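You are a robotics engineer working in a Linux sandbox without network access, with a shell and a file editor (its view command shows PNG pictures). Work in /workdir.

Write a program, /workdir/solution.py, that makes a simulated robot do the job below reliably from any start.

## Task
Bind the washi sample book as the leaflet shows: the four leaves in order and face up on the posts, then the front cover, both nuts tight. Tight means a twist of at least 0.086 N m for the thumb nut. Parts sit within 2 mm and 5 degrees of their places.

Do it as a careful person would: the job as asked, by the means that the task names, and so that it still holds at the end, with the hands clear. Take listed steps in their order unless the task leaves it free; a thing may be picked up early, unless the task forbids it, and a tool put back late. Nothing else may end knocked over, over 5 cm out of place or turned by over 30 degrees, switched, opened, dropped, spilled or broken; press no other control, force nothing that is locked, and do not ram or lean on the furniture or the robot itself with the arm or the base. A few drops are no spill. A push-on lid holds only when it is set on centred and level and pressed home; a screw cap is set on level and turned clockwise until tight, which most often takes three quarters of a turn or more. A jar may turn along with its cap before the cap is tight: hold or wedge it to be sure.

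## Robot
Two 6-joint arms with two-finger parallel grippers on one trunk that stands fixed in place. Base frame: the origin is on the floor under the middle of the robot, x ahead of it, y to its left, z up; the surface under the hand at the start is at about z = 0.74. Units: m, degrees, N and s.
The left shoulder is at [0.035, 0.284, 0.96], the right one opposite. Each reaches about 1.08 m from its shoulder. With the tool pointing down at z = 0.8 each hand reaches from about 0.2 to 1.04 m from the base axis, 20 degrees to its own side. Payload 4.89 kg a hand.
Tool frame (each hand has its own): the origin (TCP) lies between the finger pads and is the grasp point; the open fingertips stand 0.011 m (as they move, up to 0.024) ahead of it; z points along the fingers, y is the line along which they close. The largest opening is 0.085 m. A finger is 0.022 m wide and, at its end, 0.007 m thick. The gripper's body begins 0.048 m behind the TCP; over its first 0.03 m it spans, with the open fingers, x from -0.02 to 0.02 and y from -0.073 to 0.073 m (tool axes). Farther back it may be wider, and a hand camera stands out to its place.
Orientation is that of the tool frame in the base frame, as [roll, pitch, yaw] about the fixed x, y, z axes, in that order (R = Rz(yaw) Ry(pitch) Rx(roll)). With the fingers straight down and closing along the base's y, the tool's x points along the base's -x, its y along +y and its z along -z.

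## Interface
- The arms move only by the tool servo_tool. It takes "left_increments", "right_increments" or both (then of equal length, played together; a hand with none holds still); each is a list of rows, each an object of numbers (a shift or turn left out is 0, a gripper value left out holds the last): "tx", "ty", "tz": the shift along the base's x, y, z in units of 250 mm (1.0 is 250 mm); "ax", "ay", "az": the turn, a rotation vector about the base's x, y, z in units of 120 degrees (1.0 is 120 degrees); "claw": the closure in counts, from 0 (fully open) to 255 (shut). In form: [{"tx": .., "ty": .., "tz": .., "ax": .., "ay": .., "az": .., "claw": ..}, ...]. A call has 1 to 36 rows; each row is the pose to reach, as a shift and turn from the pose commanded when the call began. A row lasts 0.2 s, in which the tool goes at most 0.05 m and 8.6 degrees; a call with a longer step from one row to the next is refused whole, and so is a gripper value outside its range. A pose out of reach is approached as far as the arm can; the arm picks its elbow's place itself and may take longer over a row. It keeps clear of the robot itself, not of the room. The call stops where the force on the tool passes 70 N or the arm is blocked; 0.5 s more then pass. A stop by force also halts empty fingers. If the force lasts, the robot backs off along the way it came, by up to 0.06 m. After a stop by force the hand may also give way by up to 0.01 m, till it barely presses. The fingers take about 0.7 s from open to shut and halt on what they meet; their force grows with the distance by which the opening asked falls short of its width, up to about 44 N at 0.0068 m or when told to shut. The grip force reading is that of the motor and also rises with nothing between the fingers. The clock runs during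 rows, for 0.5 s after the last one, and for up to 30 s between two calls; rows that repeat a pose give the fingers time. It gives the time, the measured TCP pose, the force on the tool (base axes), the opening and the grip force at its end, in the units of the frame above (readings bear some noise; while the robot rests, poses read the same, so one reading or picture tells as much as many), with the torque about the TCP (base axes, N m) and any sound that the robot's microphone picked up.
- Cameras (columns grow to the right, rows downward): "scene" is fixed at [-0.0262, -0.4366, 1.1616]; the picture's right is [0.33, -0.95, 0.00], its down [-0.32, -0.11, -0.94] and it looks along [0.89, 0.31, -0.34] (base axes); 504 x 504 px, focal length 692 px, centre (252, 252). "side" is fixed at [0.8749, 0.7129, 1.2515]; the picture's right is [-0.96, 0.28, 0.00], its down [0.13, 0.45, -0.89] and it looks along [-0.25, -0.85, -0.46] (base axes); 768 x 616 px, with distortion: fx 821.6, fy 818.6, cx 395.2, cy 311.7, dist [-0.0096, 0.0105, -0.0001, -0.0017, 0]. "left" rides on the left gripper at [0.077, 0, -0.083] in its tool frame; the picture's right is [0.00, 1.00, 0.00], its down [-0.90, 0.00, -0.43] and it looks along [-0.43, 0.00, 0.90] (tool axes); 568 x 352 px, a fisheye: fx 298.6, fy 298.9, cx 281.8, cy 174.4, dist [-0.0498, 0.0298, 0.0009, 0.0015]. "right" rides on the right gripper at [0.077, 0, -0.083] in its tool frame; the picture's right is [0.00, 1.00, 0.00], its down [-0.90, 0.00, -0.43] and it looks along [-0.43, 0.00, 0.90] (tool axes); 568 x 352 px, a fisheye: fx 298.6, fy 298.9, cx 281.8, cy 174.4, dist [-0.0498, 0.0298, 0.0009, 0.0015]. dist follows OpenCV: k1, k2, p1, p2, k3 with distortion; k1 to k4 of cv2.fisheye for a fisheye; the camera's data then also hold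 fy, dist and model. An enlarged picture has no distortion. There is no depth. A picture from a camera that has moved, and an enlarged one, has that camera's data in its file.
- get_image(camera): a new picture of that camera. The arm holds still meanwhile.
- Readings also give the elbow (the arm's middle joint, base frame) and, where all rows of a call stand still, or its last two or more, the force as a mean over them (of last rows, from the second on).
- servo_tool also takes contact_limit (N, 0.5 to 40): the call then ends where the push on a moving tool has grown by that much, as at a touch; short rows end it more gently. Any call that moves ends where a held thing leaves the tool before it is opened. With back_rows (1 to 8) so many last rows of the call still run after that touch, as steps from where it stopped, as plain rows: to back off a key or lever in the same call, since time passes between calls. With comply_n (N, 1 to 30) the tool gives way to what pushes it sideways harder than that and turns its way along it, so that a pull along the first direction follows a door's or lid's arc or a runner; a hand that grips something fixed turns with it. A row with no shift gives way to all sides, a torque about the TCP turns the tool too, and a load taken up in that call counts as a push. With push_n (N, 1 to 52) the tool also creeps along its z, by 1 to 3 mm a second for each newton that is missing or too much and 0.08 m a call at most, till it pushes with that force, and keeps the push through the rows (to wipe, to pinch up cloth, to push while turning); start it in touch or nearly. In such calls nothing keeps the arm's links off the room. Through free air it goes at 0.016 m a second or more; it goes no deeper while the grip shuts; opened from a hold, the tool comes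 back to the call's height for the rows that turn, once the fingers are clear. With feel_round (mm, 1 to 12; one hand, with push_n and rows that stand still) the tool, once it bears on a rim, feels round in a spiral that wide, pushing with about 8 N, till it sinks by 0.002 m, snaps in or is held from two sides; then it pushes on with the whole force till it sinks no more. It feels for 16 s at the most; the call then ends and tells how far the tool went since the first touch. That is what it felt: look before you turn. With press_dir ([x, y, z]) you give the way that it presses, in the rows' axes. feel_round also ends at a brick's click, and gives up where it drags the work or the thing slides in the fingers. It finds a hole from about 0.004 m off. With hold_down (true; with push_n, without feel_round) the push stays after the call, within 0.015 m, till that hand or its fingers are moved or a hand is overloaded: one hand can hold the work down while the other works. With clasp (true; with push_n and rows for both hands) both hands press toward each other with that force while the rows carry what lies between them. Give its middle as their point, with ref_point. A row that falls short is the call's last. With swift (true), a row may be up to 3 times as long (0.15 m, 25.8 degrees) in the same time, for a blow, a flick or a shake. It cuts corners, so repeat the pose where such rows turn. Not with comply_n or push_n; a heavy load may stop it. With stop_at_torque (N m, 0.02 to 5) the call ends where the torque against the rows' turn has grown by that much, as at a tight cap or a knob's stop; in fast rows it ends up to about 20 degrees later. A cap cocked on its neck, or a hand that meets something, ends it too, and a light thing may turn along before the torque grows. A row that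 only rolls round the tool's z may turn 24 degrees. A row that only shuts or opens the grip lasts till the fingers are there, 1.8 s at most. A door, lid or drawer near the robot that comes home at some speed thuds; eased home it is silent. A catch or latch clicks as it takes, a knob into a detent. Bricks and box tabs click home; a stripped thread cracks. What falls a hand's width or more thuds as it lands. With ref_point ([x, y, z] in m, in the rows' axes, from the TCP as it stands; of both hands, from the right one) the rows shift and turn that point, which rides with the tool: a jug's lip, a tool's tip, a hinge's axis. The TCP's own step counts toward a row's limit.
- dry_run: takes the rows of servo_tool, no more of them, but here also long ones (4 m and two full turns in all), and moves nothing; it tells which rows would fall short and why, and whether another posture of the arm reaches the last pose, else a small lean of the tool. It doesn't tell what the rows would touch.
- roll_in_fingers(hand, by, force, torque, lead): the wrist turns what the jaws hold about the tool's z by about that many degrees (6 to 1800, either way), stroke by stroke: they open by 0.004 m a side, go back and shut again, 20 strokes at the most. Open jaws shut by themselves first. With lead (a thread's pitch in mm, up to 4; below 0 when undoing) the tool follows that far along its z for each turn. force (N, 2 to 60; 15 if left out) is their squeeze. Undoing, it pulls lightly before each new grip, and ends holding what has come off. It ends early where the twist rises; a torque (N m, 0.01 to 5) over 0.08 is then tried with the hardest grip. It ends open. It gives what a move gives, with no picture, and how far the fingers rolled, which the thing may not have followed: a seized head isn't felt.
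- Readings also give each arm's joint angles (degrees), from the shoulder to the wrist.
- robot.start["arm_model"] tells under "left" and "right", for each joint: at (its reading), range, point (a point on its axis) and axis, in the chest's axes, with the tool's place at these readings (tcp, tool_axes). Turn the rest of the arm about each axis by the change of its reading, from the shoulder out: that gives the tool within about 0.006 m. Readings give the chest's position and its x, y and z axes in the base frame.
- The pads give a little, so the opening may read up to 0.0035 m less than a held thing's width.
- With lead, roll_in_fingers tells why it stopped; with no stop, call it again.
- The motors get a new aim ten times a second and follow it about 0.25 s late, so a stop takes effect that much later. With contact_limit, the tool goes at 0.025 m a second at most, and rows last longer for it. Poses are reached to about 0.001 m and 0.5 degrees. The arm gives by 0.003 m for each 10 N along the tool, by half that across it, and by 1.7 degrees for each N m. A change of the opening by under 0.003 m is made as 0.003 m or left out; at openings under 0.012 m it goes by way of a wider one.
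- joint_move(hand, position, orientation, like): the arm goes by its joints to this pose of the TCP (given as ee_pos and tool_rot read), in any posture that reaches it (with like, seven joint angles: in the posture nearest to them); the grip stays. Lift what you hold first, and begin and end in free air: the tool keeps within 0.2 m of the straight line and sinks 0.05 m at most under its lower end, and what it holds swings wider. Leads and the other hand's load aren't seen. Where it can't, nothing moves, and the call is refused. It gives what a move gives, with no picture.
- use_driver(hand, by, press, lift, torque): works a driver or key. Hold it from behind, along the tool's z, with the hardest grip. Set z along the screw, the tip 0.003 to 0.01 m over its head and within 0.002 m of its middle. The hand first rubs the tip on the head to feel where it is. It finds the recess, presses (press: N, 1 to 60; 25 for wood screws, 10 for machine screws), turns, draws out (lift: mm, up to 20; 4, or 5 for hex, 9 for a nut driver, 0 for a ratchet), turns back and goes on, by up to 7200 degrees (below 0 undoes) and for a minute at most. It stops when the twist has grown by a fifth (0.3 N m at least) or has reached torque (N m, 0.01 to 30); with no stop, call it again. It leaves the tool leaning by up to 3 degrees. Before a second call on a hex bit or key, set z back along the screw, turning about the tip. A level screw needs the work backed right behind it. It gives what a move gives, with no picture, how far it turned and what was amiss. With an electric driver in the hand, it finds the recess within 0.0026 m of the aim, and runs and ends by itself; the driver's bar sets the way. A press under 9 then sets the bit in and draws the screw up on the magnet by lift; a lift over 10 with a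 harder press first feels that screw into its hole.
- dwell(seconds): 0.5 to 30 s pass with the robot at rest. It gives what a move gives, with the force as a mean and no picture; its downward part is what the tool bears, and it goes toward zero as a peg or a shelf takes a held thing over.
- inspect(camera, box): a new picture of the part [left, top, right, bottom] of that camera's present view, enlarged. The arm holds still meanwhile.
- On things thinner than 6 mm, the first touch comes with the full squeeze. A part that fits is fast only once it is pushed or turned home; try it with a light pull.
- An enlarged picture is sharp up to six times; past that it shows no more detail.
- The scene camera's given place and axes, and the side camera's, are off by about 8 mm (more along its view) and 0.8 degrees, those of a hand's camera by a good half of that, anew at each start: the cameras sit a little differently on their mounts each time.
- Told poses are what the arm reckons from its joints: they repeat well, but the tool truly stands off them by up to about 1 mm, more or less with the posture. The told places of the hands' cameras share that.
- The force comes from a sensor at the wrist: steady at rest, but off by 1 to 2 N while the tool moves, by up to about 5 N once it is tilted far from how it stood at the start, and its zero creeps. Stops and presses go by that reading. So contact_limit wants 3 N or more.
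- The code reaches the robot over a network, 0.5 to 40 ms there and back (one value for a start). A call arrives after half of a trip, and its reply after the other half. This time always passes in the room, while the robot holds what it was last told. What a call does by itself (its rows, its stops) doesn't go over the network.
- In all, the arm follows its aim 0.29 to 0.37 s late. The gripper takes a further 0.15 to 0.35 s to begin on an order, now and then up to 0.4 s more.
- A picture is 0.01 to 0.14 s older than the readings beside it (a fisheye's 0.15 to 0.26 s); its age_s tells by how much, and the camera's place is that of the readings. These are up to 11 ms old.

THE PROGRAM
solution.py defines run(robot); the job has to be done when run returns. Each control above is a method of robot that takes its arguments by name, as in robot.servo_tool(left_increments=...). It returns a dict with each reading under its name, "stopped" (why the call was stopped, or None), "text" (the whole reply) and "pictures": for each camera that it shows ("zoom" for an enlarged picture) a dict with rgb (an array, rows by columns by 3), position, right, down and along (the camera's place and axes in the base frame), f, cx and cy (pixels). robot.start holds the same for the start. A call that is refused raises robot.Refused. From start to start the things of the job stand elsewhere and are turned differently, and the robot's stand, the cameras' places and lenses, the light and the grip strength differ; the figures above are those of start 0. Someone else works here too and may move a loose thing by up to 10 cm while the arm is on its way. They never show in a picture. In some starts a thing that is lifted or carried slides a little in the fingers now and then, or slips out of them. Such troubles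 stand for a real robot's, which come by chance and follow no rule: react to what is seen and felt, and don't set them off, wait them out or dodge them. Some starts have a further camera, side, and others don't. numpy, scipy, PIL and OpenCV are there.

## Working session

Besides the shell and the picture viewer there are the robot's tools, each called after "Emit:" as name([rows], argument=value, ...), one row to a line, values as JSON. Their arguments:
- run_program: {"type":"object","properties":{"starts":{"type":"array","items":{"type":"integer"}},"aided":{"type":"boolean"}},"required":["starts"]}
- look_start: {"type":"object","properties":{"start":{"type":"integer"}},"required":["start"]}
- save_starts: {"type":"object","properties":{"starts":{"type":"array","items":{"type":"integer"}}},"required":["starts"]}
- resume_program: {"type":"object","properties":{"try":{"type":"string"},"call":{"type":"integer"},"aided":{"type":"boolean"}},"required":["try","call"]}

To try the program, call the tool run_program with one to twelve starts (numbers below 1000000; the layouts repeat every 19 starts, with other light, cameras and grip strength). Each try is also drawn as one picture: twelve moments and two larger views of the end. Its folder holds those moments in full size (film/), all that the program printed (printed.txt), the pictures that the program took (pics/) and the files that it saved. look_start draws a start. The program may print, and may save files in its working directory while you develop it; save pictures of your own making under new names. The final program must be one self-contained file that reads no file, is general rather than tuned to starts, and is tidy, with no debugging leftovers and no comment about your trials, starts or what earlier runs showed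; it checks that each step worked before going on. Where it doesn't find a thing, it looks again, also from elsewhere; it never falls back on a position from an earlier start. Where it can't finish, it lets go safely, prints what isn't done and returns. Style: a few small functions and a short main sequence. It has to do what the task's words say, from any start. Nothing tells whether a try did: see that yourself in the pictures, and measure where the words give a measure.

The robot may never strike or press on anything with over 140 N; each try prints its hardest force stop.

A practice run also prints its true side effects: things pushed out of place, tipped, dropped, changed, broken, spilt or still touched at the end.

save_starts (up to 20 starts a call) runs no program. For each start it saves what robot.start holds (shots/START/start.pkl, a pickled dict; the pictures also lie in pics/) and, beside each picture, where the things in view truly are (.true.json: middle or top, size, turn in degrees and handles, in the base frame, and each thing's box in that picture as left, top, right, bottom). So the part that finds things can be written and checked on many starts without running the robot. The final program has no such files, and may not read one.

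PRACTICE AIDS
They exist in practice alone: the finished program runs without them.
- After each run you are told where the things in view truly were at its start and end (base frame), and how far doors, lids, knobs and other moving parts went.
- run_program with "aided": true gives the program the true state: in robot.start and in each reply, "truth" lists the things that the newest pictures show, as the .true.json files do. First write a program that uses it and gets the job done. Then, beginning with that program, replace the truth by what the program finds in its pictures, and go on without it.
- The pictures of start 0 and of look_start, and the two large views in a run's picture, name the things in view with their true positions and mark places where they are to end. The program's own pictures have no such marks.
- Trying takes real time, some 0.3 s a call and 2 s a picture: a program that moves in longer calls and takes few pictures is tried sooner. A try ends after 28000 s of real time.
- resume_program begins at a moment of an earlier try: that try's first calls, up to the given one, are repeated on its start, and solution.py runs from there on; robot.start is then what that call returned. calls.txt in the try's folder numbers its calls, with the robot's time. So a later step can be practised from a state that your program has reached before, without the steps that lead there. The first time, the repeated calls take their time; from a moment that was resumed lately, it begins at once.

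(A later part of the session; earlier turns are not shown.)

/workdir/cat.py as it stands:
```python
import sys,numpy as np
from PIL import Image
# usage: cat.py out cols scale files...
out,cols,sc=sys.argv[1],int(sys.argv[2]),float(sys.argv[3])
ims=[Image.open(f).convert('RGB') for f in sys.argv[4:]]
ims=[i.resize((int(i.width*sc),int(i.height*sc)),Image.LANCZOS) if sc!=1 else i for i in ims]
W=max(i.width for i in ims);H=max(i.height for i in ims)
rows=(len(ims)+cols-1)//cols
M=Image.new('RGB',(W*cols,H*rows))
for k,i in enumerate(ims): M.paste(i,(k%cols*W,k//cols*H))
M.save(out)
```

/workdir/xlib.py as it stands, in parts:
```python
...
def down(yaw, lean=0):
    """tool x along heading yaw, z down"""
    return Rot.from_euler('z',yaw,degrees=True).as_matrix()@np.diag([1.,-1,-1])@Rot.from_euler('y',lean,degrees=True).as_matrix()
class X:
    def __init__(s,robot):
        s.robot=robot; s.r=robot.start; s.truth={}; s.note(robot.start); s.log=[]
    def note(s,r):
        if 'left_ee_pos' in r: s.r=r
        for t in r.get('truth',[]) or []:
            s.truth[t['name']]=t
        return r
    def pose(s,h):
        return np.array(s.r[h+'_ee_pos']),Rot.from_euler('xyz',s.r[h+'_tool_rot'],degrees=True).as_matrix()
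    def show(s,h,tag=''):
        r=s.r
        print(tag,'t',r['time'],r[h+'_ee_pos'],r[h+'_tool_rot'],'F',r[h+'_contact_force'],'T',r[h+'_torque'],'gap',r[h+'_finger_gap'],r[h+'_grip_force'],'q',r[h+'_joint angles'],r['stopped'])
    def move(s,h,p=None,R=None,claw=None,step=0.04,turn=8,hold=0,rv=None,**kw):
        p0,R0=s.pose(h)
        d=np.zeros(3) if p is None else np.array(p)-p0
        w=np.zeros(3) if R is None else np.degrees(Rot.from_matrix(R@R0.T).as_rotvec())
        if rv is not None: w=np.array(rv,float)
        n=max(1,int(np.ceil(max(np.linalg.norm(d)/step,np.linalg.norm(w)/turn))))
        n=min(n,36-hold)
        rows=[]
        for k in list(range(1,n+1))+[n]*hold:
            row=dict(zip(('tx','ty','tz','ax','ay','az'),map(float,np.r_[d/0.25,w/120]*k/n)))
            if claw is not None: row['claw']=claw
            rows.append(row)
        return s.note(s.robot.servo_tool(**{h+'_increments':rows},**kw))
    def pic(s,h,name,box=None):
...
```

```bash
cd /workdir; cut -c1-420 runs/003_start0/printed.txt | head -150; cd runs/003_start0; python3 ../../cat.py ../../v/m.png 3 1 b0.png b1.png b2.png bz0.png bz1.png bz2.png pink.png pinkz.png bluez.png
```

```text
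dict_keys(['stopped', 'text', 'time', 'left_ee_pos', 'left_tool_rot', 'left_contact_force', 'left_torque', 'left_finger_gap', 'left_grip_force', 'left_joint angles', 'left_elbow', 'right_ee_pos', 'right_tool_rot', 'right_contact_force', 'right_torque', 'right_finger_gap', 'right_grip_force', 'right_joint angles', 'right_elbow', 'chest position', 'chest axes', 'truth', 'pictures', 'arm_model'])
[{'name': 'back cover', 'centre': [0.761, -0.013, 0.758], 'size': [0.14, 0.058, 0.021], 'yaw': 112.0, 'tilt': 0, 'foot_top_z': [0.748, 0.769]}, {'name': 'blue sample leaf', 'centre': [0.883, 0.059, 0.763], 'size': [0.14, 0.058, 0.002], 'yaw': -134.0, 'tilt': 0, 'foot_top_z': [0.762, 0.764]}, {'name': 'green sample leaf', 'centre': [0.633, -0.3, 0.763], 'size': [0.14, 0.058, 0.002], 'yaw': -139.0, 'tilt': 0, 'foot_top
 t 1.9 [0.6203, 0.0497, 0.9007] [179.9, 0.1, 180.0] F [-0.5, 0.4, -0.4] T [-0.06, -0.06, 0.01] gap 0.0853 0.0 q [22.0, 30.0, 0.0, 88.3, 118.3, 90.1, 21.9] None
time: 1.9
left_ee_pos: [0.6203, 0.0497, 0.9007]
left_tool_rot: [179.9, 0.1, 180.0]
left_contact_force: [-0.5, 0.4, -0.4]
left_torque: [-0.06, -0.06, 0.01]
left_finger_gap: 0.0853
left_grip_force: 0.0
left_joint angles: [22.0, 30.0, 0.0, 88.3, 118.3, 90.1, 21.9]
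left_elbow: [0.2542, 0.3341, 1.3279]
right_ee_pos: [0.6674, -0.3072, 1.0685]
right_tool_rot: [-180.0, 0.0, 179.9]
right_contact_force: [1.0, 0.2, 1.0]
right_torque: [-0.03, 0.13, 0.0]
right_finger_gap: 0.0853
right_grip_force: 0.1
right_joint angles: [-2.0, 15.8, 0.0, 82.8, 98.6, 90.0, -1.9]
right_elbow: [0.176, -0.417, 1.369]
left joints allow a turn about the tool's z of: [190.0, -150.0]
chest position: [0.0, 0.0001, 0.96]
chest axes: [[1.0, -0.0001, -0.0001], [0.0001, 1.0, 0.0], [0.0001, 0.0, 1.0]]
dict_keys(['stopped', 'text', 'time', 'left_ee_pos', 'left_tool_rot', 'left_contact_force', 'left_torque', 'left_finger_gap', 'left_grip_force', 'left_joint angles', 'left_elbow', 'right_ee_pos', 'right_tool_rot', 'right_contact_force', 'right_torque', 'right_finger_gap', 'right_grip_force', 'right_joint angles', 'right_elbow', "left joints allow a turn about the tool's z of", 'chest position', 'chest axes', 'truth',
dict_keys(['stopped', 'text', 'taken', 'truth', 'pictures']) taken
claw 0 t 3.4 [0.6203, 0.0501, 0.9003] [180.0, 0.1, 179.9] F [-0.4, 0.5, -0.1] T [-0.08, -0.05, -0.01] gap 0.0853 0.2 q [21.9, 30.0, 0.0, 88.4, 118.4, 90.0, 21.9] None
claw 30 t 5.3 [0.6202, 0.0501, 0.9003] [180.0, 0.1, 179.9] F [-0.4, 0.4, -0.1] T [-0.06, -0.05, 0.01] gap 0.0752 0.0 q [21.9, 30.0, 0.0, 88.4, 118.4, 90.0, 21.9] None
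claw 60 t 7.2 [0.6203, 0.0501, 0.9004] [180.0, 0.1, 180.0] F [-0.4, 0.5, -0.2] T [-0.08, -0.03, 0.0] gap 0.0651 0.1 q [21.9, 30.0, 0.0, 88.4, 118.4, 90.0, 21.9] None
claw 90 t 9.1 [0.6202, 0.0501, 0.9003] [180.0, 0.1, 179.9] F [-0.6, 0.5, 0.0] T [-0.06, -0.07, 0.0] gap 0.0552 0.0 q [21.9, 30.0, 0.0, 88.4, 118.4, 90.0, 21.9] None
claw 105 t 11.0 [0.6202, 0.0501, 0.9003] [180.0, 0.1, 180.0] F [-0.5, 0.3, -0.2] T [-0.04, -0.04, 0.0] gap 0.0504 0.0 q [21.9, 30.0, 0.0, 88.4, 118.4, 90.0, 21.9] None
claw 120 t 12.9 [0.6202, 0.0501, 0.9003] [180.0, 0.1, 179.9] F [-0.6, 0.2, -0.1] T [-0.04, -0.06, 0.01] gap 0.0451 0.0 q [21.9, 30.0, 0.0, 88.4, 118.4, 90.0, 21.9] None
claw 150 t 14.8 [0.6202, 0.0501, 0.9003] [180.0, 0.1, 180.0] F [-0.6, 0.4, -0.1] T [-0.06, -0.07, -0.01] gap 0.0353 0.0 q [21.9, 30.0, 0.0, 88.4, 118.4, 90.0, 21.9] None
claw 180 t 16.7 [0.6202, 0.0501, 0.9003] [180.0, 0.1, 179.9] F [-0.3, 0.3, -0.1] T [-0.04, -0.03, 0.01] gap 0.0252 0.0 q [21.9, 30.0, 0.0, 88.4, 118.4, 90.0, 21.9] None
claw 200 t 18.6 [0.6203, 0.0501, 0.9004] [180.0, 0.1, 180.0] F [-0.4, 0.5, -0.2] T [-0.07, -0.04, 0.0] gap 0.0185 0.0 q [21.9, 30.0, 0.0, 88.4, 118.4, 90.0, 21.9] None
claw 220 t 20.4 [0.6202, 0.05, 0.9004] [180.0, 0.1, 180.0] F [-0.4, 0.4, -0.1] T [-0.06, -0.04, 0.01] gap 0.0111 0.0 q [21.9, 30.0, 0.0, 88.4, 118.4, 90.0, 21.9] None
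claw 240 t 22.3 [0.6203, 0.0501, 0.9004] [180.0, 0.1, 180.0] F [-0.5, 0.5, 0.0] T [-0.07, -0.05, 0.0] gap 0.0048 0.0 q [21.9, 30.0, 0.0, 88.4, 118.4, 90.0, 21.9] None
claw 255 t 24.0 [0.6203, 0.0501, 0.9004] [180.0, 0.1, 180.0] F [-0.4, 0.3, 0.0] T [-0.06, -0.05, 0.0] gap 0.0 35.4 q [21.9, 30.0, 0.0, 88.4, 118.4, 90.0, 21.9] None
claw 200 t 26.1 [0.6203, 0.0501, 0.9004] [180.0, 0.1, 180.0] F [-0.4, 0.3, -0.1] T [-0.04, -0.05, 0.0] gap 0.0181 0.0 q [21.9, 30.0, 0.0, 88.4, 118.4, 90.0, 21.9] None
claw 105 t 28.0 [0.6203, 0.05, 0.9004] [180.0, 0.1, 180.0] F [-0.3, 0.5, -0.1] T [-0.07, -0.03, -0.01] gap 0.05 0.1 q [21.9, 30.0, 0.0, 88.4, 118.4, 90.0, 21.9] None
claw 0 t 30.1 [0.6203, 0.05, 0.9004] [180.0, 0.1, 179.9] F [-0.5, 0.3, -0.1] T [-0.05, -0.04, 0.0] gap 0.0848 0.1 q [21.9, 30.0, 0.0, 88.4, 118.4, 90.0, 21.9] None
above t 32.2 [0.6192, -0.0004, 0.7844] [180.0, 0.1, 179.9] F [-0.1, 0.2, 0.2] T [-0.05, -0.01, 0.0] gap 0.0848 0.0 q [25.9, 42.0, 0.0, 87.6, 129.6, 90.0, 25.8] None
touch 0 t 35.8 [0.62, 0.0004, 0.7594] [180.0, 0.1, 179.9] F [0.5, -0.5, 0.7] T [0.07, 0.09, -0.01] gap 0.0848 0.2 q [25.8, 44.2, 0.0, 88.0, 132.3, 90.0, 25.8] stopped in row 15 (left hand): the force on the tool changed by as much as was asked; the commanded pose now lies on the row's line, as far along as the tool got
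time: 35.8
left_ee_pos: [0.62, 0.0004, 0.7594]
left_tool_rot: [180.0, 0.1, 179.9]
left_contact_force: [0.5, -0.5, 0.7]
left_torque: [0.07, 0.09, -0.01]
left_finger_gap: 0.0848
left_grip_force: 0.2
left_joint angles: [25.8, 44.2, 0.0, 88.0, 132.3, 90.0, 25.8]
left_elbow: [0.324, 0.285, 1.265]
right_ee_pos: [0.6674, -0.3072, 1.0685]
right_tool_rot: [-180.0, 0.0, 179.9]
right_contact_force: [0.9, 0.1, 0.6]
right_torque: [0.0, 0.13, -0.01]
right_finger_gap: 0.0853
right_grip_force: 0.1
right_joint angles: [-2.0, 15.8, 0.0, 82.8, 98.6, 90.0, -1.9]
right_elbow: [0.176, -0.417, 1.369]
left joints allow a turn about the tool's z of: [200.0, -150.0]
chest position: [-0.0001, 0.0001, 0.96]
chest axes: [[1.0, 0.0, 0.0], [0.0, 1.0, 0.0], [0.0, 0.0, 1.0]]
stopped in row 15 (left hand): the force on the tool changed by as much as was asked; the commanded pose now lies on the row's line, as far along as the tool got
dwell t 36.8 [0.62, 0.0004, 0.7594] [180.0, 0.1, 179.9] F [0.6, -0.4, 0.7] T [0.04, 0.09, 0.01] gap 0.0848 0.4 q [25.8, 44.2, 0.0, 88.0, 132.3, 90.0, 25.8] None
above t 39.2 [0.6204, -0.0004, 0.7848] [180.0, 0.1, 180.0] F [-0.3, -0.1, -0.1] T [0.01, -0.03, 0.0] gap 0.0649 0.2 q [25.9, 42.0, 0.0, 87.4, 129.5, 90.0, 25.8] None
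touch 60 t 42.1 [0.6202, -0.0005, 0.766] [180.0, 0.1, 180.0] F [0.0, 0.4, 0.8] T [-0.09, -0.04, 0.01] gap 0.0649 0.2 q [25.9, 43.7, 0.0, 87.8, 131.5, 90.0, 25.8] stopped in row 12 (left hand): the force on the tool changed by as much as was asked; the commanded pose now lies on the row's line, as far along as the tool got
dwell t 43.1 [0.6201, -0.0005, 0.766] [180.0, 0.1, 179.9] F [-0.4, 0.2, 0.5] T [-0.02, -0.06, 0.01] gap 0.0649 0.2 q [25.9, 43.7, 0.0, 87.8, 131.6, 90.0, 25.8] None
above t 45.5 [0.6209, -0.0, 0.7855] [-179.8, -0.4, 179.9] F [-0.2, 0.2, -0.6] T [-0.03, -0.01, 0.0] gap 0.05 0.1 q [25.7, 42.0, 0.0, 87.1, 128.9, 89.7, 25.6] None
touch 105 t 48.1 [0.6198, -0.0003, 0.7692] [-179.9, -0.3, 179.9] F [-0.2, 0.3, 1.2] T [0.01, -0.06, 0.01] gap 0.05 0.8 q [25.8, 43.4, 0.0, 87.6, 130.7, 89.7, 25.7] stopped in row 11 (left hand): the force on the tool changed by as much as was asked; the commanded pose now lies on the row's line, as far along as the tool got
dwell t 49.1 [0.6198, -0.0003, 0.7693] [-179.8, -0.4, 179.9] F [-0.1, -0.1, 0.8] T [0.05, -0.03, 0.02] gap 0.05 0.1 q [25.7, 43.4, 0.0, 87.6, 130.7, 89.7, 25.7] None
above t 51.5 [0.6194, 0.0007, 0.785] [179.8, -0.1, -179.7] F [-0.1, 0.2, -0.8] T [-0.02, -0.01, 0.0] gap 0.0319 0.0 q [25.9, 41.9, 0.0, 87.4, 129.2, 90.1, 26.2] None
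touch 160 t 53.9 [0.6195, -0.0, 0.7717] [179.9, -0.1, -179.7] F [-0.7, 0.1, 1.0] T [0.0, -0.06, -0.01] gap 0.0319 0.0 q [25.9, 43.1, 0.0, 87.6, 130.6, 90.1, 26.2] stopped in row 9 (left hand): the force on the tool changed by as much as was asked; the commanded pose now lies on the row's line, as far along as the tool got
dwell t 54.9 [0.6195, -0.0, 0.7718] [179.8, -0.1, -179.7] F [-0.4, 0.1, 0.5] T [0.0, -0.06, 0.01] gap 0.0319 0.2 q [25.9, 43.2, 0.0, 87.6, 130.6, 90.1, 26.2] None
above t 57.3 [0.6197, -0.0, 0.7852] [179.8, -0.1, -179.7] F [0.1, -0.2, -0.1] T [0.01, 0.03, -0.01] gap 0.0181 0.1 q [25.9, 42.0, 0.0, 87.3, 129.1, 90.1, 26.2] None
touch 200 t 59.6 [0.6196, 0.0001, 0.7725] [179.8, -0.1, -179.7] F [-0.4, 0.0, 0.9] T [0.0, -0.07, 0.0] gap 0.0181 0.1 q [25.9, 43.1, 0.0, 87.6, 130.5, 90.1, 26.2] stopped in row 9 (left hand): the force on the tool changed by as much as was asked; the commanded pose now lies on the row's line, as far along as the tool got
dwell t 60.6 [0.6196, 0.0001, 0.7726] [179.8, -0.1, -179.7] F [-0.2, 0.0, 0.5] T [0.02, -0.04, 0.02] gap 0.0181 0.0 q [25.9, 43.1, 0.0, 87.6, 130.5, 90.1, 26.2] None
above t 63.0 [0.6208, 0.0003, 0.785] [-179.7, 0.1, 179.8] F [-0.4, -0.5, -0.1] T [0.07, -0.05, 0.0] gap 0.0 34.8 q [25.7, 41.9, 0.0, 87.6, 129.8, 89.8, 25.5] None
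touch 255 t 65.3 [0.6198, -0.0005, 0.7724] [-179.7, 0.1, 179.8] F [-0.4, 0.1, 1.5] T [-0.02, -0.07, 0.01] gap 0.0 35.0 q [25.8, 43.0, 0.0, 87.9, 131.2, 89.8, 25.6] stopped in row 9 (left hand): the force on the tool changed by as much as was asked; the commanded pose now lies on the row's line, as far along as the tool got
dwell t 66.3 [0.6197, -0.0005, 0.7724] [-179.7, 0.1, 179.8] F [-0.5, 0.2, 0.5] T [-0.02, -0.07, 0.01] gap 0.0 35.2 q [25.8, 43.0, 0.0, 88.0, 131.2, 89.8, 25.6] None
back t 71.5 [0.7611, -0.0134, 0.8601] [-179.9, -0.3, 112.3] F [-0.4, -0.1, 0.4] T [0.0, -0.05, 0.0] gap 0.0853 0.1 q [22.4, 53.0, 0.0, 53.9, 106.5, 90.2, -45.3] None
1.18 times; it has an f, cx and cy of its own dict_keys(['stopped', 'text', '1.18 times; it has an f, cx and cy of its own', 'truth', 'pictures'])
back t 72.6 [0.7608, -0.0127, 0.8004] [179.7, 0.1, 111.7] F [0.2, 0.4, 0.4] T [-0.06, 0.03, 0.0] gap 0.0853 0.0 q [22.4, 55.9, 0.0, 57.6, 113.8, 90.2, -45.9] None
back t 75.8 [0.7611, -0.013, 0.8198] [179.8, 0.0, -157.9] F [-0.5, 0.0, 0.0] T [-0.01, -0.06, 0.0] gap 0.0853 0.0 q [22.4, 55.0, 0.0, 56.2, 111.1, 90.2, 44.5] None
back t 78.9 [0.7613, -0.013, 0.8202] [-180.0, 0.2, -68.1] F [0.0, 0.2, -0.1] T [-0.04, 0.0, -0.02] gap 0.0853 0.0 q [22.4, 55.0, 0.0, 56.1, 111.0, 90.2, 134.3] None
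pink t 83.6 [0.8212, 0.1243, 0.8299] [179.9, -0.1, -132.9] F [-0.3, -0.1, 0.5] T [0.02, -0.03, 0.0] gap 0.0853 0.1 q [11.8, 53.3, 0.0, 57.9, 111.0, 90.0, 58.9] None
blue t 84.9 [0.8825, 0.0585, 0.8294] [179.7, -0.2, -133.8] F [0.3, -0.8, 0.3] T [0.1, 0.06, 0.0] gap 0.0853 0.0 q [15.1, 70.0, 0.0, 24.8, 94.5, 90.0, 61.4] None
{'stopped': None, 'text': 'left hand would fall short: row 1 (row 1: joint 3 at its end (1 is at the shoulder); short by 0.067 m and 0.0 degrees; no clear posture reaches the last pose from here)', 'left hand would fall short': 'row 1 (row 1: joint 3 at its end (1 is at the shoulder); short by 0.067 m and 0.0 degrees; no clear posture reaches the last pose from here)', 'truth': [{'name': 'back cover', 'centre': [0.76
```

View /workdir/v/m.png

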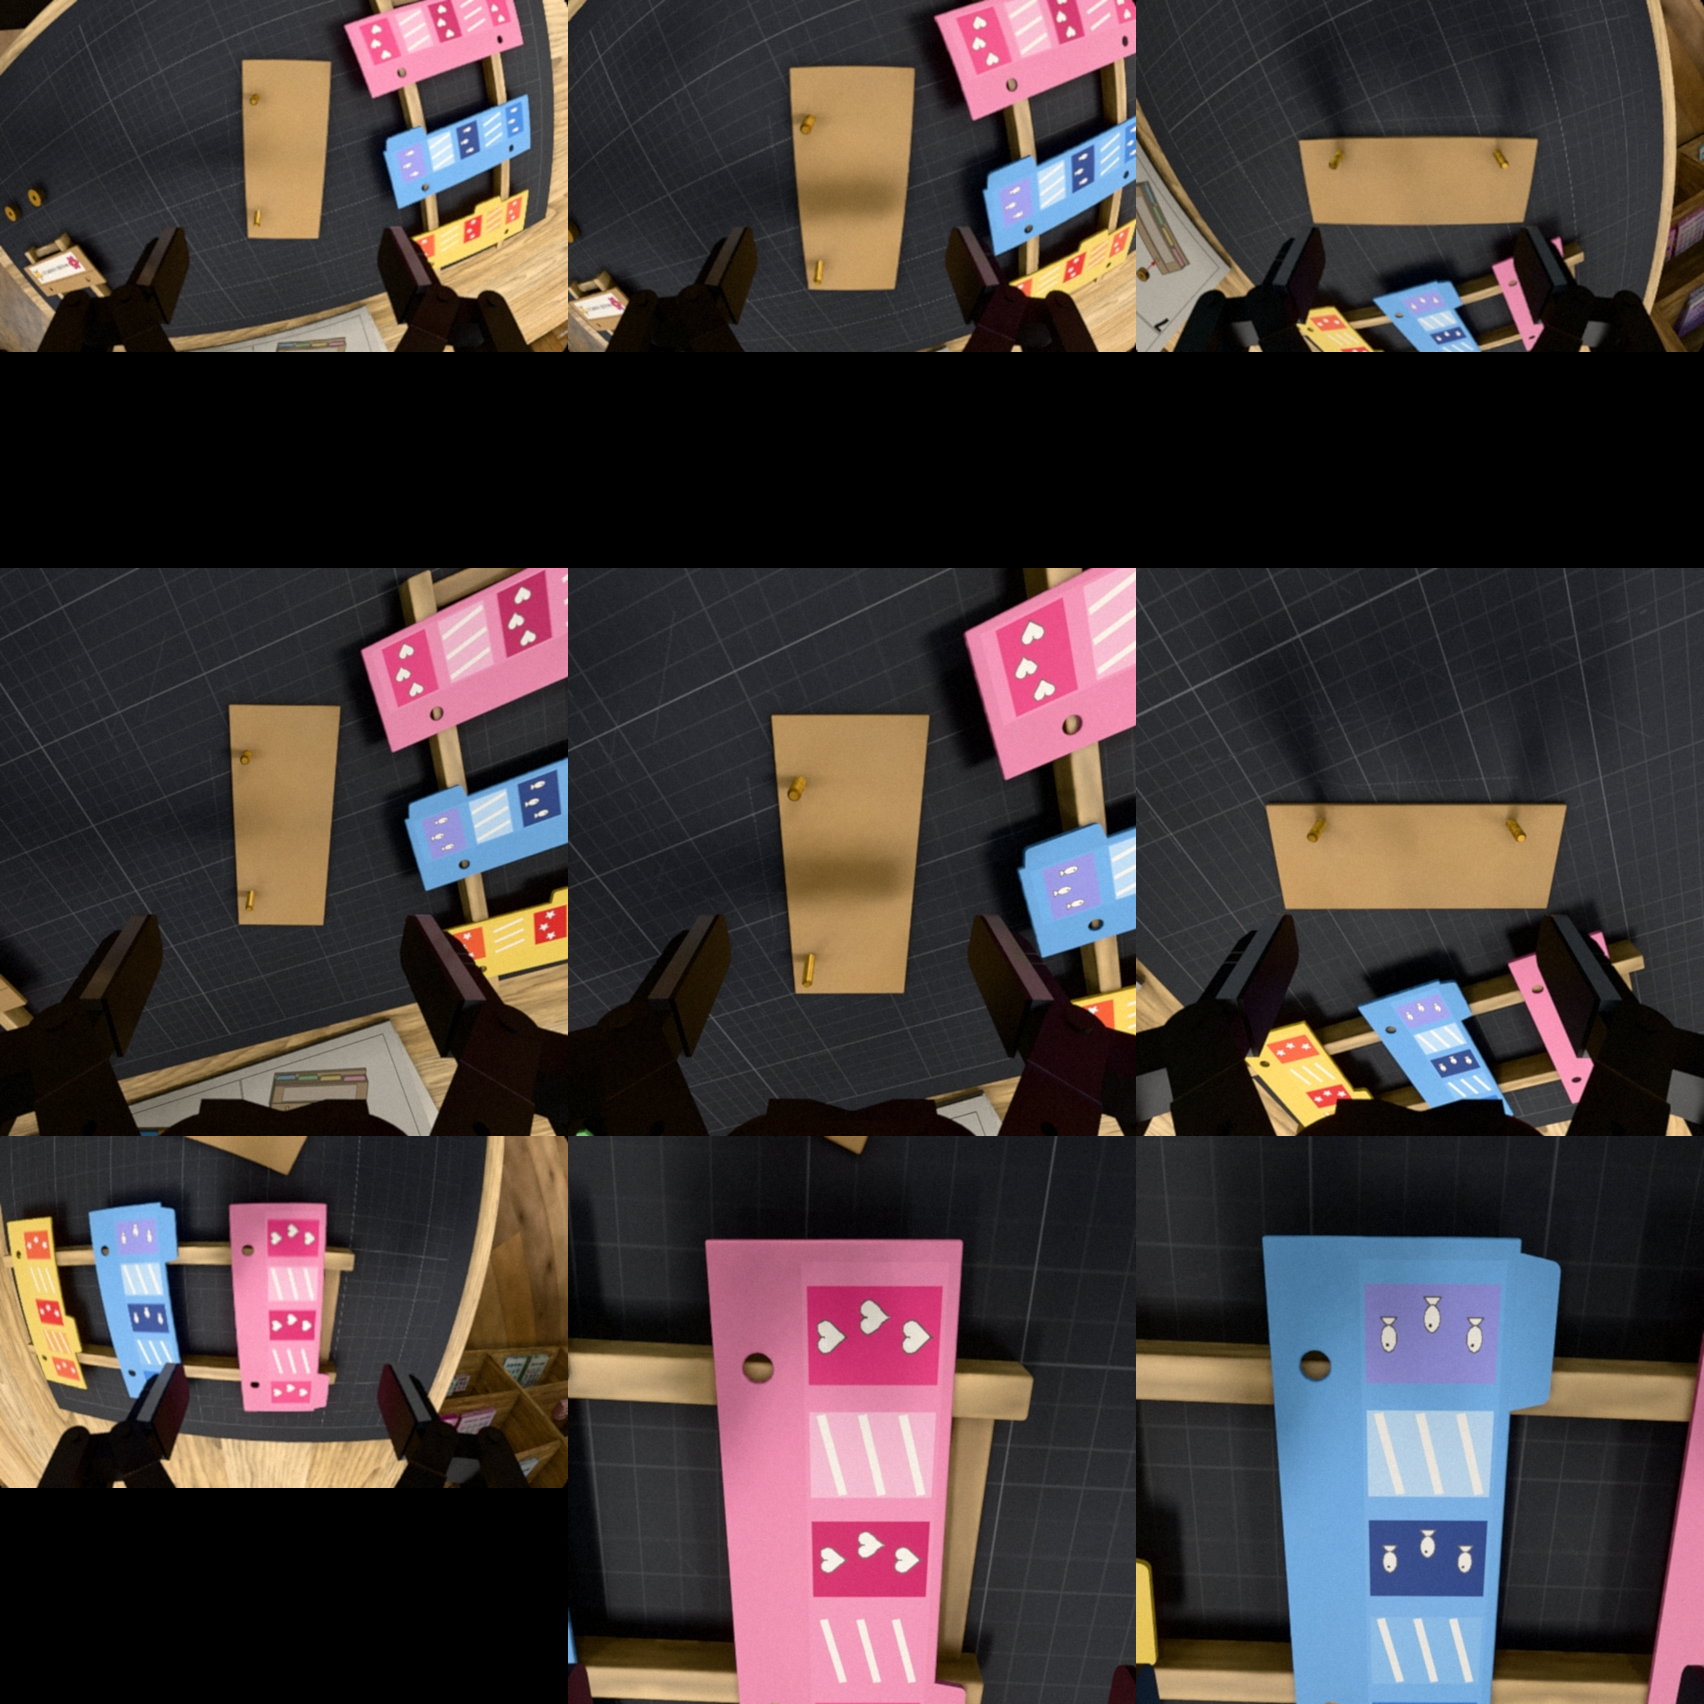

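```bash
cd /workdir; python3 - <<'E'
s=open('xlib.py').read()
s=s.replace("s.robot=robot; s.r=robot.start;","s.robot=robot; s.r=robot.start; s.cmd={h:s.pose(h) for h in('left','right')};")
s=s.replace("        p0,R0=s.pose(h)\n        d=","        p0,R0=s.cmd[h]\n        d=")
s=s.replace("        return s.note(s.robot.servo_tool(**{h+'_increments':rows},**kw))","""        r=s.note(s.robot.servo_tool(**{h+'_increments':rows},**kw))
        s.cmd[h]=(p0+d,Rot.from_rotvec(w,degrees=True).as_matrix()@R0)
        if r['stopped'] or 'push_n' in kw: s.cmd[h]=s.pose(h)
        return r
    def err(s,h,tag=''):
        p,R=s.pose(h); c=s.cmd[h]
        print(tag,'err mm',np.round((p-c[0])*1e3,1),'deg',np.round(Rot.from_matrix(R@c[1].T).as_rotvec(degrees=True),2),'t',s.r['time'])
    def tr(s,*names):
        for t in s.r.get('truth') or []:
            if any(n in t['name'] for n in names): print('    truth',t)""")
open('xlib.py','w').write(s)
E
cat > e2.py <<'E'
def run(robot):
    x=X(robot); h='left'
    T=dict(x.truth)
    P=np.array([0.70,0.02,0.82])
    x.move(h,P,down(200)); x.err(h,'arrive')
    x.note(robot.dwell(seconds=1)); x.err(h,'dwell')
    for d in [(1,0,0),(.5,0,0),(.3,0,0),(-.3,0,0),(-.5,0,0),(-1,0,0),(0,1,0),(0,.5,0),(0,-.5,0),(0,-1,0),(0,0,-5),(0,0,-5),(0,0,10),(0,0,-10),(20,0,0),(-20,0,0),(0,20,0),(0,-20,0)]:
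        P=P+np.array(d)/1e3; x.move(h,P); x.err(h,str(d))
    for a in (200.3,201,200,199.5,230,200):
        x.move(h,P,down(a)); x.err(h,str(a))
    for n,claws in (('pink',(111,120)),('blue',(135,255))):
        b=T[n+' sample leaf']; c=np.array(b['centre']); R=down(b['yaw'])
        c=c+np.array([np.cos(np.radians(b['yaw']+90)),np.sin(np.radians(b['yaw']+90)),0])*0.004
        x.move(h,[c[0],c[1],0.82],R,claw=60); x.show(h,n)
        x.move(h,[c[0],c[1],0.762-0.005+0.0212]); x.show(h,'low'); x.pic(h,n+'0')
        x.move(h,claw=claws[0],hold=3); x.show(h,'grip'); print(x.r['text'][-300:]); x.pic(h,n+'1')
        x.move(h,[c[0],c[1],0.81]); x.show(h,'up'); x.tr(n); x.pic(h,n+'2'); x.pic(h,n+'2z',[132,40,432,340])
        x.move(h,claw=claws[1],hold=3); x.show(h,'grip2'); x.tr(n); x.pic(h,n+'3'); x.pic('side',n+'side',[100,380,400,580])
        x.move(h,[c[0],c[1],0.762-0.004+0.0212]); x.show(h,'low')
        x.move(h,claw=60,hold=3); x.show(h,'open')
        x.move(h,[c[0],c[1],0.82]); x.tr(n)
E
cat xlib.py e2.py > solution.py
```

```text
(no output)
```

Emit:
run_program(starts=[0], aided=true)

```text
start 0: the program ran to its end; ended at 49 s after 54 calls; force stops 0; side effects: none; picture: runs/004_start0/film.png
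truly, at the start (base frame, m): back cover middle [0.761, -0.013, 0.758], turned 112.0 degrees; blue sample leaf middle [0.883, 0.059, 0.763], turned -134.0 degrees; green sample leaf middle [0.633, -0.3, 0.763], turned -139.0 degrees; yellow sample leaf middle [0.946, -0.005, 0.763], turned -138.0 degrees; pink sample leaf middle [0.821, 0.124, 0.763], turned -133.0 degrees; front cover middle [0.573, -0.239, 0.763], turned -134.0 degrees; thumb nut middle [0.543, -0.143, 0.753], turned -136.0 degrees; thumb nut middle [0.496, -0.188, 0.753], turned -136.0 degrees; sample book leaflet middle [0.846, -0.359, 0.873], turned -131.0 degrees; short leaf rest middle [0.604, -0.271, 0.755], turned -136.0 degrees; black work mat middle [0.704, -0.064, 0.744], turned -136.0 degrees; long leaf rest middle [0.886, 0.056, 0.755], turned -136.0 degrees
truly, at the end (base frame, m): back cover middle [0.761, -0.013, 0.758], turned 112.0 degrees; blue sample leaf middle [0.883, 0.059, 0.763], turned -134.0 degrees; green sample leaf middle [0.633, -0.3, 0.763], turned -139.0 degrees; yellow sample leaf middle [0.946, -0.005, 0.763], turned -138.0 degrees; pink sample leaf middle [0.821, 0.124, 0.763], turned -133.0 degrees; front cover middle [0.573, -0.239, 0.763], turned -134.0 degrees; thumb nut middle [0.543, -0.143, 0.753], turned -136.0 degrees; thumb nut middle [0.496, -0.188, 0.753], turned -136.0 degrees; long leaf rest middle [0.886, 0.056, 0.755], turned -136.0 degrees; black work mat middle [0.704, -0.064, 0.744], turned -136.0 degrees; sample book leaflet middle [0.846, -0.359, 0.873], turned -131.0 degrees; short leaf rest middle [0.604, -0.271, 0.755], turned -136.0 degrees
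.124, 0.795], 'size': [0.14, 0.058, 0.002], 'yaw': -133.0, 'tilt': 0, 'foot_top_z': [0.794, 0.796]}
low t 35.0 [0.824, 0.1215, 0.7796] [-179.9, 0.2, -133.1] F [-0.2, -0.2, 0.4] T [0.03, -0.02, 0.0] gap 0.05 25.2 q [12.0, 56.9, 0.0, 59.0, 116.0, 90.1, 58.9] None
open t 36.9 [0.8239, 0.1216, 0.7791] [-179.9, 0.1, -133.1] F [-0.1, -0.6, 0.8] T [0.07, -0.01, 0.01] gap 0.0649 0.0 q [12.0, 56.9, 0.0, 59.0, 116.0, 90.1, 58.9] None
    truth {'name': 'pink sample leaf', 'centre': [0.821, 0.124, 0.763], 'size': [0.14, 0.058, 0.002], 'yaw': -133.0, 'tilt': 0, 'foot_top_z': [0.762, 0.764]}
blue t 39.3 [0.8856, 0.0563, 0.8199] [179.9, 0.1, -133.9] F [-0.3, -0.1, -0.5] T [-0.01, -0.03, 0.0] gap 0.0649 0.1 q [15.3, 71.1, 0.0, 24.1, 95.2, 90.2, 61.3] None
low t 40.4 [0.8859, 0.0565, 0.7784] [-180.0, 0.1, -133.9] F [-0.2, 0.2, 0.0] T [-0.04, -0.04, 0.0] gap 0.0649 0.1 q [15.3, 72.7, 0.0, 27.0, 99.7, 90.1, 61.3] None
grip t 42.5 [0.8858, 0.0565, 0.7787] [-180.0, 0.1, -133.9] F [-0.5, 0.1, 0.6] T [-0.01, -0.05, 0.0] gap 0.05 38.5 q [15.2, 72.7, 0.0, 27.0, 99.7, 90.1, 61.3] None
_gap: 0.0853
right_grip_force: 0.2
right_joint angles: [-2.0, 15.8, 0.0, 82.8, 98.5, 90.0, -1.9]
right_elbow: [0.176, -0.417, 1.369]
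left joints allow a turn about the tool's z of: [230.0, -110.0]
chest position: [-0.0001, 0.0001, 0.96]
chest axes: [[1.0, 0.0, 0.0], [0.0, 1.0, 0.0], [0.0, 0.0, 1.0]]
up t 43.4 [0.8859, 0.0563, 0.8096] [-180.0, 0.1, -133.9] F [-0.1, 0.5, -0.4] T [-0.07, 0.0, -0.01] gap 0.05 38.8 q [15.2, 71.4, 0.0, 25.0, 96.5, 90.1, 61.3] None
    truth {'name': 'blue sample leaf', 'centre': [0.883, 0.059, 0.794], 'size': [0.14, 0.058, 0.002], 'yaw': -134.0, 'tilt': 0, 'foot_top_z': [0.793, 0.795]}
grip2 t 45.0 [0.886, 0.0563, 0.8097] [-180.0, 0.1, -133.9] F [-0.1, 0.1, -0.8] T [-0.02, 0.0, 0.0] gap 0.05 38.5 q [15.2, 71.4, 0.0, 25.0, 96.4, 90.1, 61.3] None
    truth {'name': 'blue sample leaf', 'centre': [0.883, 0.059, 0.794], 'size': [0.14, 0.058, 0.002], 'yaw': -134.0, 'tilt': 0, 'foot_top_z': [0.793, 0.795]}
low t 45.9 [0.886, 0.0564, 0.7791] [-180.0, 0.1, -133.9] F [-0.6, 0.0, 0.2] T [-0.01, -0.08, 0.0] gap 0.05 38.6 q [15.3, 72.8, 0.0, 26.8, 99.5, 90.1, 61.3] None
open t 47.8 [0.8859, 0.0564, 0.7791] [-180.0, 0.1, -133.9] F [-0.7, -0.1, 0.4] T [0.0, -0.09, 0.0] gap 0.0655 0.0 q [15.3, 72.8, 0.0, 26.7, 99.5, 90.1, 61.3] None
    truth {'name': 'blue sample leaf', 'centre': [0.883, 0.059, 0.763], 'size': [0.14, 0.058, 0.002], 'yaw': -134.0, 'tilt': 0, 'foot_top_z': [0.762, 0.764]}
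```

```bash
cd /workdir; cut -c1-260 runs/004_start0/printed.txt | head -60; cd runs/004_start0; python3 ../../cat.py ../../v/m.png 3 1 pink0.png pink1.png pink2.png pink2z.png pinkside.png blueside.png
```

```text
arrive err mm [-0.1 -0.1 -0.2] deg [ 0.03  0.22 -0.1 ] t 2.5
dwell err mm [ 0.1 -0.1 -0.1] deg [ 0.03  0.22 -0.1 ] t 4.0
(1, 0, 0) err mm [ 0.   0.4 -0.2] deg [ 0.03  0.22 -0.1 ] t 4.9
(0.5, 0, 0) err mm [-0.6  0.3 -0.2] deg [ 0.03  0.22 -0.1 ] t 5.8
(0.3, 0, 0) err mm [ 0.  -0.2 -0.1] deg [ 0.03  0.22 -0.1 ] t 6.7
(-0.3, 0, 0) err mm [ 0.3 -0.2  0. ] deg [ 0.03  0.22 -0.1 ] t 7.5
(-0.5, 0, 0) err mm [-0.1 -0.5 -0.1] deg [ 0.03  0.22 -0.1 ] t 8.4
(-1, 0, 0) err mm [0.2 0.  0.2] deg [ 0.03  0.22 -0.1 ] t 9.3
(0, 1, 0) err mm [-0.2  0.1  0. ] deg [ 0.03  0.22 -0.1 ] t 10.2
(0, 0.5, 0) err mm [-0.2 -0.4  0.1] deg [ 0.03  0.22 -0.1 ] t 11.1
(0, -0.5, 0) err mm [-0.2  0.1  0. ] deg [ 0.03  0.22 -0.1 ] t 12.0
(0, -1, 0) err mm [ 0.1 -0.1  0. ] deg [ 0.03  0.22 -0.1 ] t 12.9
(0, 0, -5) err mm [ 0.1 -0.3 -0.1] deg [ 0.03  0.22 -0.1 ] t 13.8
(0, 0, -5) err mm [-0.1 -0.2 -0.1] deg [ 0.03  0.22 -0.1 ] t 14.7
(0, 0, 10) err mm [ 0.1 -0.3 -0.2] deg [ 0.03  0.22 -0.1 ] t 15.6
(0, 0, -10) err mm [ 0.1 -0.4  0.2] deg [ 0.03  0.22 -0.1 ] t 16.4
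(20, 0, 0) err mm [-0.4  0.2 -0.2] deg [-0.01  0.32 -0.1 ] t 17.3
(-20, 0, 0) err mm [ 0.   0.1 -0.2] deg [ 0.06  0.13 -0.1 ] t 18.2
(0, 20, 0) err mm [-0.1 -0.2 -0.1] deg [ 0.03  0.22 -0.1 ] t 19.3
(0, -20, 0) err mm [ 0.1 -0.1  0.5] deg [ 0.12  0.26 -0.  ] t 20.1
200.3 err mm [ 0.  -0.3  0.3] deg [ 0.03  0.22 -0.4 ] t 21.0
201 err mm [ 0.  -0.3  0.4] deg [ 0.02  0.22 -0.  ] t 21.9
200 err mm [ 0.1 -0.3  0.4] deg [0.03 0.22 0.1 ] t 22.8
199.5 err mm [ 0.1 -0.3  0.4] deg [ 0.03  0.22 -0.  ] t 23.7
230 err mm [ 0.  -0.3  0.4] deg [-0.09  0.21 -0.2 ] t 25.2
200 err mm [ 0.  -0.4  0.5] deg [0.03 0.22 0.1 ] t 26.7
pink t 28.4 [0.8235, 0.1216, 0.8199] [180.0, 0.0, -133.1] F [-0.6, -0.2, 0.1] T [0.01, -0.08, 0.0] gap 0.0651 0.0 q [11.9, 54.3, 0.0, 57.6, 111.8, 90.0, 58.8] None
low t 29.5 [0.8238, 0.1217, 0.7787] [180.0, 0.1, -133.1] F [-0.1, 0.2, 0.0] T [-0.03, -0.02, 0.01] gap 0.0651 0.0 q [12.0, 57.0, 0.0, 59.0, 116.0, 90.1, 58.9] None
grip t 31.6 [0.8238, 0.1217, 0.7787] [180.0, 0.1, -133.1] F [-0.2, -0.1, 0.3] T [0.01, -0.01, 0.01] gap 0.05 16.7 q [12.0, 56.9, 0.0, 59.0, 116.0, 90.1, 58.9] None
_gap: 0.0853
right_grip_force: 0.2
right_joint angles: [-2.0, 15.8, 0.0, 82.8, 98.5, 90.0, -1.9]
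right_elbow: [0.176, -0.417, 1.369]
left joints allow a turn about the tool's z of: [230.0, -110.0]
chest position: [-0.0001, 0.0001, 0.96]
chest axes: [[1.0, 0.0, 0.0], [0.0, 1.0, 0.0], [0.0, 0.0, 1.0]]
up t 32.5 [0.8241, 0.1214, 0.8103] [-179.9, 0.2, -133.1] F [0.1, 0.0, -1.0] T [-0.01, 0.04, 0.0] gap 0.05 16.4 q [12.0, 54.9, 0.0, 58.0, 113.0, 90.1, 58.9] None
    truth {'name': 'pink sample leaf', 'centre': [0.821, 0.124, 0.795], 'size': [0.14, 0.058, 0.002], 'yaw': -133.0, 'tilt': 0, 'foot_top_z': [0.794, 0.796]}
grip2 t 34.1 [0.8242, 0.1213, 0.8105] [-179.9, 0.2, -133.1] F [-0.3, 0.1, -1.0] T [-0.02, -0.02, 0.0] gap 0.05 25.3 q [12.0, 54.9, 0.0, 58.0, 113.0, 90.1, 58.9] None
    truth {'name': 'pink sample leaf', 'centre': [0.821, 0.124, 0.795], 'size': [0.14, 0.058, 0.002], 'yaw': -133.0, 'tilt': 0, 'foot_top_z': [0.794, 0.796]}
low t 35.0 [0.824, 0.1215, 0.7796] [-179.9, 0.2, -133.1] F [-0.2, -0.2, 0.4] T [0.03, -0.02, 0.0] gap 0.05 25.2 q [12.0, 56.9, 0.0, 59.0, 116.0, 90.1, 58.9] None
open t 36.9 [0.8239, 0.1216, 0.7791] [-179.9, 0.1, -133.1] F [-0.1, -0.6, 0.8] T [0.07, -0.01, 0.01] gap 0.0649 0.0 q [12.0, 56.9, 0.0, 59.0, 116.0, 90.1, 58.9] None
    truth {'name': 'pink sample leaf', 'centre': [0.821, 0.124, 0.763], 'size': [0.14, 0.058, 0.002], 'yaw': -133.0, 'tilt': 0, 'foot_top_z': [0.762, 0.764]}
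blue t 39.3 [0.8856, 0.0563, 0.8199] [179.9, 0.1, -133.9] F [-0.3, -0.1, -0.5] T [-0.01, -0.03, 0.0] gap 0.0649 0.1 q [15.3, 71.1, 0.0, 24.1, 95.2, 90.2, 61.3] None
low t 40.4 [0.8859, 0.0565, 0.7784] [-180.0, 0.1, -133.9] F [-0.2, 0.2, 0.0] T [-0.04, -0.04, 0.0] gap 0.0649 0.1 q [15.3, 72.7, 0.0, 27.0, 99.7, 90.1, 61.3] None
grip t 42.5 [0.8858, 0.0565, 0.7787] [-180.0, 0.1, -133.9] F [-0.5, 0.1, 0.6] T [-0.01, -0.05, 0.0] gap 0.05 38.5 q [15.2, 72.7, 0.0, 27.0, 99.7, 90.1, 61.3] None
_gap: 0.0853
right_grip_force: 0.2
right_joint angles: [-2.0, 15.8, 0.0, 82.8, 98.5, 90.0, -1.9]
right_elbow: [0.176, -0.417, 1.369]
left joints allow a turn about the tool's z of: [230.0, -110.0]
chest position: [-0.0001, 0.0001, 0.96]
chest axes: [[1.0, 0.0, 0.0], [0.0, 1.0, 0.0], [0.0, 0.0, 1.0]]
up t 43.4 [0.8859, 0.0563, 0.8096] [-180.0, 0.1, -133.9] F [-0.1, 0.5, -0.4] T [-0.07, 0.0, -0.01] gap 0.05 38.8 q [15.2, 71.4, 0.0, 25.0, 96.5, 90.1, 61.3] None
    truth {'name': 'blue sample leaf', 'centre': [0.883, 0.059, 0.794], 'size': [0.14, 0.058, 0.002], 'yaw': -134.0, 'tilt': 0, 'foot_top_z': [0.793, 0.795]}
grip2 t 45.0 [0.886, 0.0563, 0.8097] [-180.0, 0.1, -133.9] F [-0.1, 0.1, -0.8] T [-0.02, 0.0, 0.0] gap 0.05 38.5 q [15.2, 71.4, 0.0, 25.0, 96.4, 90.1, 61.3] None
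    truth {'name': 'blue sample leaf', 'centre': [0.883, 0.059, 0.794], 'size': [0.14, 0.058, 0.002], 'yaw': -134.0, 'tilt': 0, 'foot_top_z': [0.793, 0.795]}
low t 45.9 [0.886, 0.0564, 0.7791] [-180.0, 0.1, -133.9] F [-0.6, 0.0, 0.2] T [-0.01, -0.08, 0.0] gap 0.05 38.6 q [15.3, 72.8, 0.0, 26.8, 99.5, 90.1, 61.3] None
open t 47.8 [0.8859, 0.0564, 0.7791] [-180.0, 0.1, -133.9] F [-0.7, -0.1, 0.4] T [0.0, -0.09, 0.0] gap 0.0655 0.0 q [15.3, 72.8, 0.0, 26.7, 99.5, 90.1, 61.3] None
    truth {'name': 'blue sample leaf', 'centre': [0.883, 0.059, 0.763], 'size': [0.14, 0.058, 0.002], 'yaw': -134.0, 'tilt': 0, 'foot_top_z': [0.762, 0.764]}
```

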